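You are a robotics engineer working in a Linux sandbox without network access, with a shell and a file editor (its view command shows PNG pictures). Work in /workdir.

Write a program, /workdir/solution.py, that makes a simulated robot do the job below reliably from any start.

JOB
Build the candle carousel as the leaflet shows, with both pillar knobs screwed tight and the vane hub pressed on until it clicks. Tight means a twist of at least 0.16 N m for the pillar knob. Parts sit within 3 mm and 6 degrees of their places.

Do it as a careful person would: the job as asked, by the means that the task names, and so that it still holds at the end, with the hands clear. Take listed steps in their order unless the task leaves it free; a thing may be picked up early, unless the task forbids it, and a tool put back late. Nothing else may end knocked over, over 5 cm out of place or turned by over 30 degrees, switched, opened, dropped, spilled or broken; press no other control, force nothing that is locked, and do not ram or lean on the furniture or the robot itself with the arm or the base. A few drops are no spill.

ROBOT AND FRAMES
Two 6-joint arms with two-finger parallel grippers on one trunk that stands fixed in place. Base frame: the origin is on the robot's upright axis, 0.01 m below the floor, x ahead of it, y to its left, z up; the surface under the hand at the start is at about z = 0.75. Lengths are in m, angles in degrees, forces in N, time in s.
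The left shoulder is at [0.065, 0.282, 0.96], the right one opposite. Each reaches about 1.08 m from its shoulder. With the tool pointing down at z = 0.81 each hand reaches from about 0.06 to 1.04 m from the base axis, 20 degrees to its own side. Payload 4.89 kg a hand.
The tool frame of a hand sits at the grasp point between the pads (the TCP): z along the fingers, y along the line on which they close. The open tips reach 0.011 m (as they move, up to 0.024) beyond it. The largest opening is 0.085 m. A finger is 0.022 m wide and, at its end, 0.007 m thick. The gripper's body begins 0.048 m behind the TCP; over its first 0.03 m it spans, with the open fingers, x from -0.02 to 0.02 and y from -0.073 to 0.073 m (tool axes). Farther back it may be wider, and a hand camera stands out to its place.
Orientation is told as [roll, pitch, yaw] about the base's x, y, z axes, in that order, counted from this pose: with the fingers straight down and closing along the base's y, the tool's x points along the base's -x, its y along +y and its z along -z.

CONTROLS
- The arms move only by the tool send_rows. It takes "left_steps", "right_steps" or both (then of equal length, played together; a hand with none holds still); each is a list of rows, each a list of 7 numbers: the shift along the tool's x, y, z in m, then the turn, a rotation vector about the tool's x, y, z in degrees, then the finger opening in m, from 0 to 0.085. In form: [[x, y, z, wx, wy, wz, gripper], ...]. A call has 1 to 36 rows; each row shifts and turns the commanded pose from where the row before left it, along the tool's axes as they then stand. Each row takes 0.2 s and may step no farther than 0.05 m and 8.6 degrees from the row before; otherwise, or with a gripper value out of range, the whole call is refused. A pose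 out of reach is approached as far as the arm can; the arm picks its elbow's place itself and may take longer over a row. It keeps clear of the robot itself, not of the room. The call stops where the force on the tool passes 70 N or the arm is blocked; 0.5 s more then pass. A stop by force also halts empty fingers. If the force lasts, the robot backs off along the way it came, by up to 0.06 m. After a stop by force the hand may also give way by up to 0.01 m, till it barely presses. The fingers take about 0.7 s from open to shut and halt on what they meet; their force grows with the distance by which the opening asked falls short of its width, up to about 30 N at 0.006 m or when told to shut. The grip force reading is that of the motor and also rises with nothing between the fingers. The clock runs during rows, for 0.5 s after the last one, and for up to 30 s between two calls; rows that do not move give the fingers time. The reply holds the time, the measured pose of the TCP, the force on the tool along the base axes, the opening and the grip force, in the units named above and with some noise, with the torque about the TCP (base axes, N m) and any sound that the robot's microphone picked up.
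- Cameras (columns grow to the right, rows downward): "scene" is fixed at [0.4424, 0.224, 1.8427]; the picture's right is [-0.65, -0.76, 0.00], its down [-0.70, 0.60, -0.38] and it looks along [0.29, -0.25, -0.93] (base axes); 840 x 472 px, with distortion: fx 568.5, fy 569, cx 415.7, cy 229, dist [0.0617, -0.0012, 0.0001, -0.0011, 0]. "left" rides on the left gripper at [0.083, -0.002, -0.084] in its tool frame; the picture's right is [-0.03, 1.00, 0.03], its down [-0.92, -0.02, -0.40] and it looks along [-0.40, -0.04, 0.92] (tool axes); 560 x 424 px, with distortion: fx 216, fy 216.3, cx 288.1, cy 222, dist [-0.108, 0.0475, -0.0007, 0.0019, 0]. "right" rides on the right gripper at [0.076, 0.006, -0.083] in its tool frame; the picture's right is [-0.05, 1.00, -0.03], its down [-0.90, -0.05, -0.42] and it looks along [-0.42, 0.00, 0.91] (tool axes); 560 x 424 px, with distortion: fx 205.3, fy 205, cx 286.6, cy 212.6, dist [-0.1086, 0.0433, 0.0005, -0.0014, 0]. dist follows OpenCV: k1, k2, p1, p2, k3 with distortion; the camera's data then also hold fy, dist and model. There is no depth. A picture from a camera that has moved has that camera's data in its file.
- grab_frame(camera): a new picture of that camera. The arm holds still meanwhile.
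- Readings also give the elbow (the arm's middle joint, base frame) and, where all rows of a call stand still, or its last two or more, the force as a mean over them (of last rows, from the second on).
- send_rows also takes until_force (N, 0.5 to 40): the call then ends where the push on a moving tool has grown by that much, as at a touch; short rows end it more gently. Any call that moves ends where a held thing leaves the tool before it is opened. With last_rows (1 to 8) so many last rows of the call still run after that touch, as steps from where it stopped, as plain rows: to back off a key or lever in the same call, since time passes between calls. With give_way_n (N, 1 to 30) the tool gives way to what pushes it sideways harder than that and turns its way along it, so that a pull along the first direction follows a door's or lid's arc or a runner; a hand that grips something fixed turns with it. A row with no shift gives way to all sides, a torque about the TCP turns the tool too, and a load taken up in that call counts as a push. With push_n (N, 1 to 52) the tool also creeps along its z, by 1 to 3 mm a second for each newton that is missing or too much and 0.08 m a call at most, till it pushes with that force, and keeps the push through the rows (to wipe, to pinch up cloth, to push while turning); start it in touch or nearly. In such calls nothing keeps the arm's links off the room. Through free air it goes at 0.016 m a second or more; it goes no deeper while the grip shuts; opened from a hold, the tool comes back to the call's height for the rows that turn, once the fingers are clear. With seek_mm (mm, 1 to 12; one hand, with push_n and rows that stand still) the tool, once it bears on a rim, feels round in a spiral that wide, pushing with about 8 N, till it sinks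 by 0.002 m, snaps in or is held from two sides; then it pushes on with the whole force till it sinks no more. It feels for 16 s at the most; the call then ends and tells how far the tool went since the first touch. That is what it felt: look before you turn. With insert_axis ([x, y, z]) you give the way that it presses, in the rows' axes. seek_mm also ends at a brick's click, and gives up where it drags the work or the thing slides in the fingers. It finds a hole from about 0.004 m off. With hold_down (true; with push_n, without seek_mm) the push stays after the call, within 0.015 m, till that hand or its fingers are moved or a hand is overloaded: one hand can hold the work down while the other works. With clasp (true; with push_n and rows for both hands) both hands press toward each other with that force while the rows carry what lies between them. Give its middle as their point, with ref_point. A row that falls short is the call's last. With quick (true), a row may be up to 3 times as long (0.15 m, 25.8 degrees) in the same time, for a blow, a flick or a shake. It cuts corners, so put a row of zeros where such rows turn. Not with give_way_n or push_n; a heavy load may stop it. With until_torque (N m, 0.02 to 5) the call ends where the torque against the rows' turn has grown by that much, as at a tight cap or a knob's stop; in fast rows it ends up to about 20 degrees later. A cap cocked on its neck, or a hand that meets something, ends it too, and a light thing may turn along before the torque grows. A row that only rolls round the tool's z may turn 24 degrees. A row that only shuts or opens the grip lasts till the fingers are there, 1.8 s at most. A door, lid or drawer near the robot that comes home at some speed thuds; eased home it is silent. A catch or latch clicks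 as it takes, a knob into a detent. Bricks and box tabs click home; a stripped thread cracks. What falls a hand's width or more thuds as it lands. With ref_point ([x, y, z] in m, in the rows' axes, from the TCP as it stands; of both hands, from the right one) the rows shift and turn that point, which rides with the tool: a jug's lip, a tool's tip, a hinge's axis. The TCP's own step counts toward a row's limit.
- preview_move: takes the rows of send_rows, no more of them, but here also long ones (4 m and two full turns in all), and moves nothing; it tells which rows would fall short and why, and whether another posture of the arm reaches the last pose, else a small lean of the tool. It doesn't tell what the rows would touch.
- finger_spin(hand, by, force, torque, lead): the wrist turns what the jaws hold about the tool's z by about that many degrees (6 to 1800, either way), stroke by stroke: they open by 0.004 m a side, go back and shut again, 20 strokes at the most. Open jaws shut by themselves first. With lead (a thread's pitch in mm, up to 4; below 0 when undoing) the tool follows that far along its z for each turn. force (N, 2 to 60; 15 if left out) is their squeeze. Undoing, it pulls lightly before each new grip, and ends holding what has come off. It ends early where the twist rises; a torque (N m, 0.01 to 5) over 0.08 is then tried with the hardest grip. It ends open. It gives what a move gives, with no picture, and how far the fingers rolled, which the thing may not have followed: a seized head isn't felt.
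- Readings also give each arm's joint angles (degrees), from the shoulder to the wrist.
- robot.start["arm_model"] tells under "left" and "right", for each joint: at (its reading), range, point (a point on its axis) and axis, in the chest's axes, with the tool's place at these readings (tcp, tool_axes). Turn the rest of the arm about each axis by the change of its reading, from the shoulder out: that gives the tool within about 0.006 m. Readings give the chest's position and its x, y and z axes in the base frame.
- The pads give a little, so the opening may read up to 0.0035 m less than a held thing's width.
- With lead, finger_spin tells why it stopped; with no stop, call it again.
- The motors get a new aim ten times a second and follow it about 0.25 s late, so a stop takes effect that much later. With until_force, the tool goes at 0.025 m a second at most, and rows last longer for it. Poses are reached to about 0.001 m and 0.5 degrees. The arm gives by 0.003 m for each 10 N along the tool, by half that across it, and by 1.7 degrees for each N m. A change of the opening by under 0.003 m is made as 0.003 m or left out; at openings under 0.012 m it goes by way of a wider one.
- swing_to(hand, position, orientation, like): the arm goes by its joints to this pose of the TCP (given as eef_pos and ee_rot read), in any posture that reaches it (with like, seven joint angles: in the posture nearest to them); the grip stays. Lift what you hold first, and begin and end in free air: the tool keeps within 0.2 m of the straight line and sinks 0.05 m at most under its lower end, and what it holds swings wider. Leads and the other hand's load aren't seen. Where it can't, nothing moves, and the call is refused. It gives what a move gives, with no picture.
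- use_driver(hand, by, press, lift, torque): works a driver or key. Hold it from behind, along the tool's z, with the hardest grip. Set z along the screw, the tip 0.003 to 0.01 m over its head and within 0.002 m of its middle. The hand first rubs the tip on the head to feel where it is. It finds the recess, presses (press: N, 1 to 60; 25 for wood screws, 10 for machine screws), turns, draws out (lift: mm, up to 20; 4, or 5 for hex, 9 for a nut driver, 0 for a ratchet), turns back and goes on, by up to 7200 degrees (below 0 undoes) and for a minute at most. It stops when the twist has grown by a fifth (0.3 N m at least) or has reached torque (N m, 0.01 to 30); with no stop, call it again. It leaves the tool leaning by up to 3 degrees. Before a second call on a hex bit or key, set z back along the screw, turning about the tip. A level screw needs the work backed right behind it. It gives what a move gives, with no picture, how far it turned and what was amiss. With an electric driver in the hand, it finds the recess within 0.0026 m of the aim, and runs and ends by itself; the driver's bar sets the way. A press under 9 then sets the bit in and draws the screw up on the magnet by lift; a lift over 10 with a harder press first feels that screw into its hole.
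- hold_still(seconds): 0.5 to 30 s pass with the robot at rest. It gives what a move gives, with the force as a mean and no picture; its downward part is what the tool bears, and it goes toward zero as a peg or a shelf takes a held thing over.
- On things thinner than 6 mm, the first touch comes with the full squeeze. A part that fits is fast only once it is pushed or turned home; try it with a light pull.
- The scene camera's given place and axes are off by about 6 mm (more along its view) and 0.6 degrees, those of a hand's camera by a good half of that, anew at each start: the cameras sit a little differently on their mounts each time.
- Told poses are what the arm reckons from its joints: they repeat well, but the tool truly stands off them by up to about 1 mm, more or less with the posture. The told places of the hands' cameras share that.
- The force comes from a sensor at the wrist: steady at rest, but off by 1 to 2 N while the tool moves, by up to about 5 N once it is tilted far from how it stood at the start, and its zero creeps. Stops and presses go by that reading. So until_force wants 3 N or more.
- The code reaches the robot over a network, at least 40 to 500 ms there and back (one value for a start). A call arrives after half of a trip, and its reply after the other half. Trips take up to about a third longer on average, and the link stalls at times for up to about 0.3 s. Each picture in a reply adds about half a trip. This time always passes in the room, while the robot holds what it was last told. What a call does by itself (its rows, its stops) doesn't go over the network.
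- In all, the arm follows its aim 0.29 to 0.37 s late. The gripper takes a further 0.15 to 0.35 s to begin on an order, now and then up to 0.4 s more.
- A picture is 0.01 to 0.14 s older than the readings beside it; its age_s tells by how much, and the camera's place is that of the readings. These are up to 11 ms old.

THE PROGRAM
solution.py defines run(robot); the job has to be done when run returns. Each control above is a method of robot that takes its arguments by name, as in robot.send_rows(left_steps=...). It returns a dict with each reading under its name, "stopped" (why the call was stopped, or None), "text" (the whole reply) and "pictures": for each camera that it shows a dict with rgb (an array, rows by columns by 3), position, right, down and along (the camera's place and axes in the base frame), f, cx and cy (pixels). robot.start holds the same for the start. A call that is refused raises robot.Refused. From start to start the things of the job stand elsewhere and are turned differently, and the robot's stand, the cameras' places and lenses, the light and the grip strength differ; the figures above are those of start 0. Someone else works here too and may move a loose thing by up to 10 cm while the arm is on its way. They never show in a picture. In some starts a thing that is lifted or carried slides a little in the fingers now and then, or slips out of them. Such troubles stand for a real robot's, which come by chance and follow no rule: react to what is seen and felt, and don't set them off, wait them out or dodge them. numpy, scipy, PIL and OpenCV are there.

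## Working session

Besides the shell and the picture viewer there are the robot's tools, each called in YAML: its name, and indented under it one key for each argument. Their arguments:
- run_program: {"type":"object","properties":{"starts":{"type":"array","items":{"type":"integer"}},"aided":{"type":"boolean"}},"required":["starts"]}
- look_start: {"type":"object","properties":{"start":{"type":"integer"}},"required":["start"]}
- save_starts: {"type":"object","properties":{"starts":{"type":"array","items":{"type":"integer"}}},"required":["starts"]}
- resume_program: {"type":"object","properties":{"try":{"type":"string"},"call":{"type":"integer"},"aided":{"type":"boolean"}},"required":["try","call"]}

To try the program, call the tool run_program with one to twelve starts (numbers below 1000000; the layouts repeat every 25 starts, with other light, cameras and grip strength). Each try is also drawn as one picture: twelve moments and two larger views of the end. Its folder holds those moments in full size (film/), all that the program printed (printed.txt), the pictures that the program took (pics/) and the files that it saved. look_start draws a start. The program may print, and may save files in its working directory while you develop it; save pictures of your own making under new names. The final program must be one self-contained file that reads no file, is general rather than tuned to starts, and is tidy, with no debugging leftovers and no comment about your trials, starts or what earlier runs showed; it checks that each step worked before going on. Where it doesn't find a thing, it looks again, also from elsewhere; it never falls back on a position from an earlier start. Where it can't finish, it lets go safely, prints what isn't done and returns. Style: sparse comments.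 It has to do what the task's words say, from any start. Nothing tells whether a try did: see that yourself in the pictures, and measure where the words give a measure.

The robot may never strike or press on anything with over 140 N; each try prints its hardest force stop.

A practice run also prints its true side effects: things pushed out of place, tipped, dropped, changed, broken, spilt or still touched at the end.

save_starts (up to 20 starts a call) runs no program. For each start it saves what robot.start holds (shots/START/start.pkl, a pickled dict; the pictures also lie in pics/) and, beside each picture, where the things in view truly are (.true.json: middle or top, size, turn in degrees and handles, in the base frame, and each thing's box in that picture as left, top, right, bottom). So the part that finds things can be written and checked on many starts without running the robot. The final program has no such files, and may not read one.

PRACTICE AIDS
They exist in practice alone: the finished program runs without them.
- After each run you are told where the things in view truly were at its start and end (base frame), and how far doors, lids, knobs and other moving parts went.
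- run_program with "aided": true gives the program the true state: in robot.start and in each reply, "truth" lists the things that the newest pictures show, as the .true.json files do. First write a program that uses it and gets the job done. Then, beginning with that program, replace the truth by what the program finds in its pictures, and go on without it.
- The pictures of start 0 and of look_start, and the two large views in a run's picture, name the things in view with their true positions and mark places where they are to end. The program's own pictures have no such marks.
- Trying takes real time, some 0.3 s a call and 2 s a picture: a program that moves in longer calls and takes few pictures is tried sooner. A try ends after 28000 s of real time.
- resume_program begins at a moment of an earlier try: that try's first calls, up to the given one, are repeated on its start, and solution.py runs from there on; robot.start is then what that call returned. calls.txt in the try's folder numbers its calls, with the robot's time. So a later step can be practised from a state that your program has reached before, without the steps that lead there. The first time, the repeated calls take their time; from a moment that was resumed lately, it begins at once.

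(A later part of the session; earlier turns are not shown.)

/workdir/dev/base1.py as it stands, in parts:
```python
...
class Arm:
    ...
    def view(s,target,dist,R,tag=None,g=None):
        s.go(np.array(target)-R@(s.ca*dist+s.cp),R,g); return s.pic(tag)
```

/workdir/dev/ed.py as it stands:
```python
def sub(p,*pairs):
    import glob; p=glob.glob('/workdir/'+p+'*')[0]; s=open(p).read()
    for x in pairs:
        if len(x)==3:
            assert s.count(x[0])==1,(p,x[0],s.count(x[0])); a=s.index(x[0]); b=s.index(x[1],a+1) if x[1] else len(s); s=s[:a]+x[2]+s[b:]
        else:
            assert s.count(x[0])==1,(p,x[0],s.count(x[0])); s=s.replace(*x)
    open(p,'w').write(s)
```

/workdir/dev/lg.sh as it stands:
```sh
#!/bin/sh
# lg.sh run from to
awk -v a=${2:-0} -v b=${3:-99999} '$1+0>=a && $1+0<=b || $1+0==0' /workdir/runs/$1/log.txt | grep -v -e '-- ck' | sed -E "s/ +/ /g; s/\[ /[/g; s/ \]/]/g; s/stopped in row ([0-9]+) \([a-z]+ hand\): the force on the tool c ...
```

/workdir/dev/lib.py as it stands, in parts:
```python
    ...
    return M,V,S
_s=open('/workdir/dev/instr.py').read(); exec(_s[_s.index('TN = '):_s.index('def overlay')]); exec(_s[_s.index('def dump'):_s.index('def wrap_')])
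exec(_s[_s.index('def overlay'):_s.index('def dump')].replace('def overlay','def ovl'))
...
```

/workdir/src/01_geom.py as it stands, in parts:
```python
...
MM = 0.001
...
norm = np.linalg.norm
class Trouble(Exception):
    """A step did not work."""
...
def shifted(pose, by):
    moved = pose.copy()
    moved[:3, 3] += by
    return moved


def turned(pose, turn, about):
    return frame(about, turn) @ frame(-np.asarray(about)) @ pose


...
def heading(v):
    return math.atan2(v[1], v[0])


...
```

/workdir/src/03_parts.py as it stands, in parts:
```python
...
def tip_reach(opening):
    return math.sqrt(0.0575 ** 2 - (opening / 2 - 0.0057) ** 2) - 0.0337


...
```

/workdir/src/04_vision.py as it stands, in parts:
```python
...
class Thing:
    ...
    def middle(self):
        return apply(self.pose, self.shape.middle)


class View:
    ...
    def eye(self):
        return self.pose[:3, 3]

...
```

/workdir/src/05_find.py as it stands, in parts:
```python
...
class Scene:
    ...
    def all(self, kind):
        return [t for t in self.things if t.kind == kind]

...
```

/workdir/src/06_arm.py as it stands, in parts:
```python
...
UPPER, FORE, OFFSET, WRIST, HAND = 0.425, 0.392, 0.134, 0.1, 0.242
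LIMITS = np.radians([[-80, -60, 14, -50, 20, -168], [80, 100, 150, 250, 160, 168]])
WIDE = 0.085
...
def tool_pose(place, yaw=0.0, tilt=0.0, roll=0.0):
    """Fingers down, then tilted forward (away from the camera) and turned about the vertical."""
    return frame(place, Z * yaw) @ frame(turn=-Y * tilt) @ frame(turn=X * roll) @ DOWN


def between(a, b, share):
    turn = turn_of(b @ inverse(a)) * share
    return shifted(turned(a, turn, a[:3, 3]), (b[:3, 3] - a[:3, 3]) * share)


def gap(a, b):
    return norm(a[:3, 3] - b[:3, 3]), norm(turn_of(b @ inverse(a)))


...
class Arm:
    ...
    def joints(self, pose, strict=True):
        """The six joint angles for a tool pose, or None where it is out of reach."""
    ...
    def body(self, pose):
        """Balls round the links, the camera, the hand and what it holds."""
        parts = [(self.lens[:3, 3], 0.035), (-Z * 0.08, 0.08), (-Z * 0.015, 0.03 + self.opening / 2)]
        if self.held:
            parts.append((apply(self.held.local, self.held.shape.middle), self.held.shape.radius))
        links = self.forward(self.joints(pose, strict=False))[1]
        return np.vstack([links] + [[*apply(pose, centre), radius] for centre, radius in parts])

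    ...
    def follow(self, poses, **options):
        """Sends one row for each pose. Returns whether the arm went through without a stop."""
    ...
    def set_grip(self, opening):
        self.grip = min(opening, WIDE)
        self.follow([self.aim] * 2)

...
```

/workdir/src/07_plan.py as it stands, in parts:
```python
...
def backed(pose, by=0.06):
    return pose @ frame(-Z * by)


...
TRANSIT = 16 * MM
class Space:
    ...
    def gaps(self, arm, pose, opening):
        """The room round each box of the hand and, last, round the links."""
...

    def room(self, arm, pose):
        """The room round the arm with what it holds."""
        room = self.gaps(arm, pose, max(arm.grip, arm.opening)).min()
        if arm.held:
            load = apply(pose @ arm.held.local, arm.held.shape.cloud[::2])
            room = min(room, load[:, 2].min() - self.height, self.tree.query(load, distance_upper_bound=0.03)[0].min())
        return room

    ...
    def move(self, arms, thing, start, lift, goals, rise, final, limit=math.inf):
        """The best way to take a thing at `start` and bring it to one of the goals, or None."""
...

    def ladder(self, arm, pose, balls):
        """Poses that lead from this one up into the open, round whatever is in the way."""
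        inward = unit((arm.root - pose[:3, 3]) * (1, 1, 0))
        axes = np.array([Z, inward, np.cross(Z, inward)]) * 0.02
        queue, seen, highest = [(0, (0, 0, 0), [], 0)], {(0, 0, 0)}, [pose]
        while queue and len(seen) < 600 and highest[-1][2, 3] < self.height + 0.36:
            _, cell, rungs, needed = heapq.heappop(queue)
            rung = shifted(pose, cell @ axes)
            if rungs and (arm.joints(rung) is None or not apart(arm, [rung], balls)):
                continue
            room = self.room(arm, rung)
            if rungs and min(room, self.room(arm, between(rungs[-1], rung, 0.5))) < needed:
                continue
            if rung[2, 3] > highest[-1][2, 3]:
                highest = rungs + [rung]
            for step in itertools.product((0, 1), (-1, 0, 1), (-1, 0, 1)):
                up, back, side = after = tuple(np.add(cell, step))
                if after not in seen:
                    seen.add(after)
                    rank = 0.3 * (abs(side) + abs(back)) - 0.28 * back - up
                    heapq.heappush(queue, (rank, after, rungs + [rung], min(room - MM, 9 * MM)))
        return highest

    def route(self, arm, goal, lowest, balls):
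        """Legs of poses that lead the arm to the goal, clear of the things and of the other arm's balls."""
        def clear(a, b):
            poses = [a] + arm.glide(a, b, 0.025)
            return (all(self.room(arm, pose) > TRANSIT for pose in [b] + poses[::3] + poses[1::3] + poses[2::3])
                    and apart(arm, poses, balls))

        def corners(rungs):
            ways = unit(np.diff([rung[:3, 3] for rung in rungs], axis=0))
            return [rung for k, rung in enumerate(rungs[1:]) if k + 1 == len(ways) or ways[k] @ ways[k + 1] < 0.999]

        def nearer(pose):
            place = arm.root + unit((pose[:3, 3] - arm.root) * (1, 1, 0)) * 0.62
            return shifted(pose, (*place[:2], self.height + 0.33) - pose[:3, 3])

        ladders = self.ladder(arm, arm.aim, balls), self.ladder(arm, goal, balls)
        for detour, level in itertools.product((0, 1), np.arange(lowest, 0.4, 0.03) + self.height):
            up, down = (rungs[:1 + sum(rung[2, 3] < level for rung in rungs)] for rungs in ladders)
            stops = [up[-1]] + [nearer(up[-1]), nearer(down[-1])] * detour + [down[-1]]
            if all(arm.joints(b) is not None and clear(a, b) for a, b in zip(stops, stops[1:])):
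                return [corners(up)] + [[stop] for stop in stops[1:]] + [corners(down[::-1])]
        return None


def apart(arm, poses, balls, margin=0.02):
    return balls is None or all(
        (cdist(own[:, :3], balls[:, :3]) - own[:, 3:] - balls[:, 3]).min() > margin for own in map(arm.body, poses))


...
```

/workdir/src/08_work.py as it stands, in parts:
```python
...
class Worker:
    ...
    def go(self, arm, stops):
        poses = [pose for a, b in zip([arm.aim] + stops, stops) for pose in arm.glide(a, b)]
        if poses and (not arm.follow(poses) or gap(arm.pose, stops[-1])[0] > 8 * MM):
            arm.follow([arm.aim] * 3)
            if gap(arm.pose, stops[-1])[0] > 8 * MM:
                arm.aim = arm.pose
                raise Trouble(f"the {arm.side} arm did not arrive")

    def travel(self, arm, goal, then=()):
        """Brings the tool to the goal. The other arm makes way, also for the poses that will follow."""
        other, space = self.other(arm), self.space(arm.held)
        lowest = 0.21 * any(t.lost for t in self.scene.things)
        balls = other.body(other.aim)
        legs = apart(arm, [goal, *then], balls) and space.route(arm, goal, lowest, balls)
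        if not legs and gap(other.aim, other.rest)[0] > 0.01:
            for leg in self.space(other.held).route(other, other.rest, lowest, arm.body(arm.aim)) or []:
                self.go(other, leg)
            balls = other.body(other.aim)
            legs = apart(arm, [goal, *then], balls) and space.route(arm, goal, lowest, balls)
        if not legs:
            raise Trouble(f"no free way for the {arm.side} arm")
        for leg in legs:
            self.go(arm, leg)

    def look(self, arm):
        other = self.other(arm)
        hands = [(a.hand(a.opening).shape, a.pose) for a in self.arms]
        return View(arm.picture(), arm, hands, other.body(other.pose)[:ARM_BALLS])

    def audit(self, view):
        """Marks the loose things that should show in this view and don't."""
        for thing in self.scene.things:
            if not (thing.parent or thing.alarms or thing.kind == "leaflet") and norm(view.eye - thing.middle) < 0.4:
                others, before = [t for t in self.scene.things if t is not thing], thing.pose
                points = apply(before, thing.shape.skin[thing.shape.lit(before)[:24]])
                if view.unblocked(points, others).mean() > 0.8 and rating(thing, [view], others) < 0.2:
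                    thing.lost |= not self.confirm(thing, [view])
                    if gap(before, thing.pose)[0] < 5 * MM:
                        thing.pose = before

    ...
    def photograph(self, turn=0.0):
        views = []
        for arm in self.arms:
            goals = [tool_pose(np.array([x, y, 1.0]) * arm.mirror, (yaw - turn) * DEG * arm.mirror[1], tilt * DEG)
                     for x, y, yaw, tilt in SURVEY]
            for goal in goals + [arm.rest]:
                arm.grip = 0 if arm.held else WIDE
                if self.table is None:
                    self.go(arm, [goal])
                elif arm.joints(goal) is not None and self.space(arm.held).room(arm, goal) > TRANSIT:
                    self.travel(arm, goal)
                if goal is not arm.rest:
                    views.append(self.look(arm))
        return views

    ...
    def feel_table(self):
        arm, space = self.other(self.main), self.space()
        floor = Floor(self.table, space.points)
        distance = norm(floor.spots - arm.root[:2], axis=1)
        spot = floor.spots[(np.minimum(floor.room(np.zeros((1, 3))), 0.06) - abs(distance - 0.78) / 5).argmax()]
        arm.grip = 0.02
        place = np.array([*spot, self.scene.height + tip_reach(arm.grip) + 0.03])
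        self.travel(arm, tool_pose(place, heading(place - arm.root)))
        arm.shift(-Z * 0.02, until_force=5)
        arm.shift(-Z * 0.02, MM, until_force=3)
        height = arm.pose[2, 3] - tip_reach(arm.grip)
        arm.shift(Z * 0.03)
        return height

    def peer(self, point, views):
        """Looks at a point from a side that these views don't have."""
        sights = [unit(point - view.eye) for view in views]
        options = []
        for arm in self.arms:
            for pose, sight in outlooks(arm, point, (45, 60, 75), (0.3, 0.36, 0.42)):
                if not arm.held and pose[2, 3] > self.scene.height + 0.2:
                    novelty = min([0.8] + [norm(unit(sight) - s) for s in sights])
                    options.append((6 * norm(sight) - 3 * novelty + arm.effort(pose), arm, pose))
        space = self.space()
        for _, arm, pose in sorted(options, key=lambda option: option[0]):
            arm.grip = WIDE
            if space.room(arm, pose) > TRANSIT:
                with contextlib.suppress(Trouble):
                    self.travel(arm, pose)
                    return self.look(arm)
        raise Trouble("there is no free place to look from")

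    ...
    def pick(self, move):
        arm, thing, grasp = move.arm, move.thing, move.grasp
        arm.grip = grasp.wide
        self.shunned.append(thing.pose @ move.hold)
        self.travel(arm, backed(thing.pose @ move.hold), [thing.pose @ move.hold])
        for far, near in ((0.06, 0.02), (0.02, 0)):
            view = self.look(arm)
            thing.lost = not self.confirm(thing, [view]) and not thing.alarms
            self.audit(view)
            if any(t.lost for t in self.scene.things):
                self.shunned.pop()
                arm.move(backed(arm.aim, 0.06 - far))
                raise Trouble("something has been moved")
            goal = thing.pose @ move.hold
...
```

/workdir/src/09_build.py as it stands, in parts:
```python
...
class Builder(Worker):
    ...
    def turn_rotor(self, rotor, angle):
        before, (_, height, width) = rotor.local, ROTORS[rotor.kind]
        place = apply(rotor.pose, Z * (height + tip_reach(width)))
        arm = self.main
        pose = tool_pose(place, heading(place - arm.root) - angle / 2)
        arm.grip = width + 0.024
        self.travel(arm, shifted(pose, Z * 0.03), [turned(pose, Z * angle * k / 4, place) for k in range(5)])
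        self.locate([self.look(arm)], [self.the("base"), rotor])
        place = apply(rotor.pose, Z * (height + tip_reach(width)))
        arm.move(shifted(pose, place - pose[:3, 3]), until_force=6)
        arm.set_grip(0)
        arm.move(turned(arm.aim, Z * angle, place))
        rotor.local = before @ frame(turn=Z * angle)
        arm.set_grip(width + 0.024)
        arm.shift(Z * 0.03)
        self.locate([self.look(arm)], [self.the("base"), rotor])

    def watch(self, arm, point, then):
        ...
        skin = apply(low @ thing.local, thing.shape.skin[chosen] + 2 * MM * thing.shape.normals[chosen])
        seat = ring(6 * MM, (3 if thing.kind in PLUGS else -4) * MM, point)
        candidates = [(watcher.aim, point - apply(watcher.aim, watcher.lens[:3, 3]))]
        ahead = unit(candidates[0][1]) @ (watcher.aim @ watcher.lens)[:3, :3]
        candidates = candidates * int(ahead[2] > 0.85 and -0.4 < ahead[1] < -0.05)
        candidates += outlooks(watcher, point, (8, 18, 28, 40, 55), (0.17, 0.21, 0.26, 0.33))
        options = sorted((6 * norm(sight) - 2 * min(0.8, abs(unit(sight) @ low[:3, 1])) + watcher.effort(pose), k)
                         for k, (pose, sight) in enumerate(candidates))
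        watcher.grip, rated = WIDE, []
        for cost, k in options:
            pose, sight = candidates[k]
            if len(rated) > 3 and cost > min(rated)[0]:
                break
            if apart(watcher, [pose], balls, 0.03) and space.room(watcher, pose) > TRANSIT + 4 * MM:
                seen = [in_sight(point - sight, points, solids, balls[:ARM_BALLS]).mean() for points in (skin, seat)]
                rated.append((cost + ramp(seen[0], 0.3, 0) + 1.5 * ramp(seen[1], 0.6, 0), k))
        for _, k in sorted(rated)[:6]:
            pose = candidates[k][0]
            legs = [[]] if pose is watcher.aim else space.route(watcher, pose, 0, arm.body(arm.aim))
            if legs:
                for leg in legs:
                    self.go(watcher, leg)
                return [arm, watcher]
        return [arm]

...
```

```bash
cd /workdir && cp -r src bak/src_b && cat > tmp/e.py <<'EOF'
import sys; sys.path.insert(0,'/workdir/dev')
from ed import sub
sub('src/06', ("[80, 100, 150, 250, 160, 168]", "[80, 100, 150, 250, 142, 168]"))
sub('src/07',
 ('''    def room(self, arm, pose):
        """The room round the arm with what it holds."""
        room = self.gaps(arm, pose, max(arm.grip, arm.opening)).min()''',
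  '''    def room(self, arm, pose, grip=None):
        """The room round the arm with what it holds, at this opening or the present one."""
        room = self.gaps(arm, pose, grip or arm.opening).min()'''),
 ("def ladder(self, arm, pose, balls):", "def ladder(self, arm, pose, balls, grip=None):"),
 ('''            room = self.room(arm, rung)
            if rungs and min(room, self.room(arm, between(rungs[-1], rung, 0.5))) < needed:''',
  '''            room = self.room(arm, rung, grip)
            if rungs and min(room, self.room(arm, between(rungs[-1], rung, 0.5), grip)) < needed:'''),
 ('''    def route(self, arm, goal, lowest, balls):
        """Legs of poses that lead the arm to the goal, clear of the things and of the other arm's balls."""''',
  '''    def route(self, arm, goal, lowest, balls, grip=None):
        """Legs of poses up, across and down to the goal, clear of the things and of the other arm's balls."""'''),
 ("(all(self.room(arm, pose) > TRANSIT for", "(all(self.room(arm, pose, grip) > TRANSIT for"),
 ("self.ladder(arm, goal, balls)\n", "self.ladder(arm, goal, balls, grip)\n"))
sub('src/08',
 ("    def travel(self, arm, goal, then=()):", "    def look(self, arm):", '''    def drive(self, arm, legs, grip=None):
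        """Follows a route. The fingers take their new opening up in the open."""
        for leg in legs:
            self.go(arm, leg)
            if grip and grip != arm.grip:
                arm.set_grip(grip)

    def travel(self, arm, goal, then=(), grip=None):
        """Brings the tool to the goal. The other arm makes way, also for the poses that will follow."""
        other, space = self.other(arm), self.space(arm.held)
        lowest = 0.21 * any(t.lost for t in self.scene.things)
        balls = other.body(other.aim)
        legs = apart(arm, [goal, *then], balls) and space.route(arm, goal, lowest, balls, grip)
        if not legs and gap(other.aim, other.rest)[0] > 0.01:
            self.drive(other, self.space(other.held).route(other, other.rest, lowest, arm.body(arm.aim)) or [])
            balls = other.body(other.aim)
            legs = apart(arm, [goal, *then], balls) and space.route(arm, goal, lowest, balls, grip)
        if not legs:
            raise Trouble(f"no free way for the {arm.side} arm")
        self.drive(arm, legs, grip)

'''),
 ('''            if not (thing.parent or thing.alarms or thing.kind == "leaflet") and norm(view.eye - thing.middle) < 0.4:
''','''            distance, above = norm(view.eye - thing.middle), view.eye[2] - thing.middle[2]
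            if not (thing.parent or thing.alarms or thing.kind == "leaflet") and distance < min(0.4, above / 0.4):
'''),
 ('''                arm.grip = 0 if arm.held else WIDE
                if self.table is None:
                    self.go(arm, [goal])
                elif arm.joints(goal) is not None and self.space(arm.held).room(arm, goal) > TRANSIT:
                    self.travel(arm, goal)
''','''                grip = None if arm.held else WIDE
                if self.table is None:
                    self.drive(arm, [[goal]], grip)
                elif arm.joints(goal) is not None and self.space(arm.held).room(arm, goal, grip) > TRANSIT:
                    with contextlib.suppress(Trouble):
                        self.travel(arm, goal, grip=grip)
'''),
 ('''        arm.grip = 0.02
        place = np.array([*spot, self.scene.height + tip_reach(arm.grip) + 0.03])
        self.travel(arm, tool_pose(place, heading(place - arm.root)))
''','''        place = np.array([*spot, self.scene.height + tip_reach(0.02) + 0.03])
        self.travel(arm, tool_pose(place, heading(place - arm.root)), grip=0.02)
'''),
 ('''            arm.grip = WIDE
            if space.room(arm, pose) > TRANSIT:
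                with contextlib.suppress(Trouble):
                    self.travel(arm, pose)
''','''            if space.room(arm, pose, WIDE) > TRANSIT:
                with contextlib.suppress(Trouble):
                    self.travel(arm, pose, grip=WIDE)
'''),
 ('''        arm.grip = grasp.wide
        self.shunned.append(thing.pose @ move.hold)
        self.travel(arm, backed(thing.pose @ move.hold), [thing.pose @ move.hold])
''','''        self.shunned.append(thing.pose @ move.hold)
        self.travel(arm, backed(thing.pose @ move.hold), [thing.pose @ move.hold], grasp.wide)
'''))
sub('src/09',
 ('''        arm.grip = width + 0.024
        self.travel(arm, shifted(pose, Z * 0.03), [turned(pose, Z * angle * k / 4, place) for k in range(5)])
''','''        then = [turned(pose, Z * angle * k / 4, place) for k in range(5)]
        self.travel(arm, shifted(pose, Z * 0.03), then, width + 0.024)
'''),
 ("        watcher.grip, rated = WIDE, []\n", "        rated = []\n"),
 ("space.room(watcher, pose) > TRANSIT + 4 * MM", "space.room(watcher, pose, WIDE) > TRANSIT + 4 * MM"),
 ('''space.route(watcher, pose, 0, arm.body(arm.aim))
            if legs:
                for leg in legs:
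                    self.go(watcher, leg)
''','''space.route(watcher, pose, 0, arm.body(arm.aim), WIDE)
            if legs:
                self.drive(watcher, legs, WIDE)
'''))
EOF
python3 tmp/e.py; grep -n "\.grip\b" src/*.py; sh dev/lg.sh 030_start114 480 560
```

```text
src/06_arm.py:43:        self.aim, self.grip, self.held = self.pose, min(self.opening, WIDE), None
src/06_arm.py:140:            rows = [[*step[:3, 3].tolist(), *np.degrees(turn_of(step)).tolist(), float(self.grip)] for step in steps]
src/06_arm.py:163:        self.grip = min(opening, WIDE)
src/08_work.py:50:            if grip and grip != arm.grip:
src/08_work.py:145:        height = arm.pose[2, 3] - tip_reach(arm.grip)
src/08_work.py:265:        move = self.space(thing, *loose).grip(self.arms, thing)
src/08_work.py:273:            elif instead := space.grip(self.arms, thing):
src/08_work.py:289:                move = self.space(thing, *ignored).grip(self.arms, thing)
src/08_work.py:292:        best, move = cheapest(options), space.grip(self.arms, rack)
src/09_build.py:158:        return self.stage(next((t for t in loose if self.space(t).grip(self.arms, t)), loose[0]), onward=True)
src/09_build.py:187:        if not arm and not space.grip(self.arms, thing):
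483 m2 base .67 d[.1 -.3 0] r[0 0 .5] err[-.7 -1.6 -.2] | crossbar .80 d[.1 -.4 0] r[.5 .1 -.2] err[-.3 -1.4 -.3] tilt .5/0
483 PICK knob right [766.8 -499.5 748.5] tool [0 0 -14.9] cost .7 final
485 confirm knob True .86 moved [1 .2 0] -
488 confirm knob True .80 moved [-.1 .4 0] -
495 opening 24.8 of 25.4
495 MOUNT knob tool [0 -.1 17.8]
499 m1 base .75 d[.5 .1 0] err[-.2 -1.5 -.2] | crossbar .69 d[0 -.2 0] err[.1 -1.4 -.2] tilt .5/0 | knob .81 d[-1.7 .2 3.4] r[0 -.1 0] -
504 m1 base .78 d[0 .1 0] err[-.2 -1.5 -.2] | crossbar .72 d[.1 -.1 0] err[.1 -1.3 -.2] tilt .5/0 | knob .79 d[-.6 0 .7] r[0 -.3 0] -
506 send r {uf4.5} F [-.6 .1 2] g24.8 STOP6
507 fing r F [-.1 .6 .4] g0.0 the grip shut on nothing ['heard: thud, thud, thud']
507 ## Stopped, as a knob does not come tight. Not done: knob, hub, vane.
512 END cpu48 mem527
```

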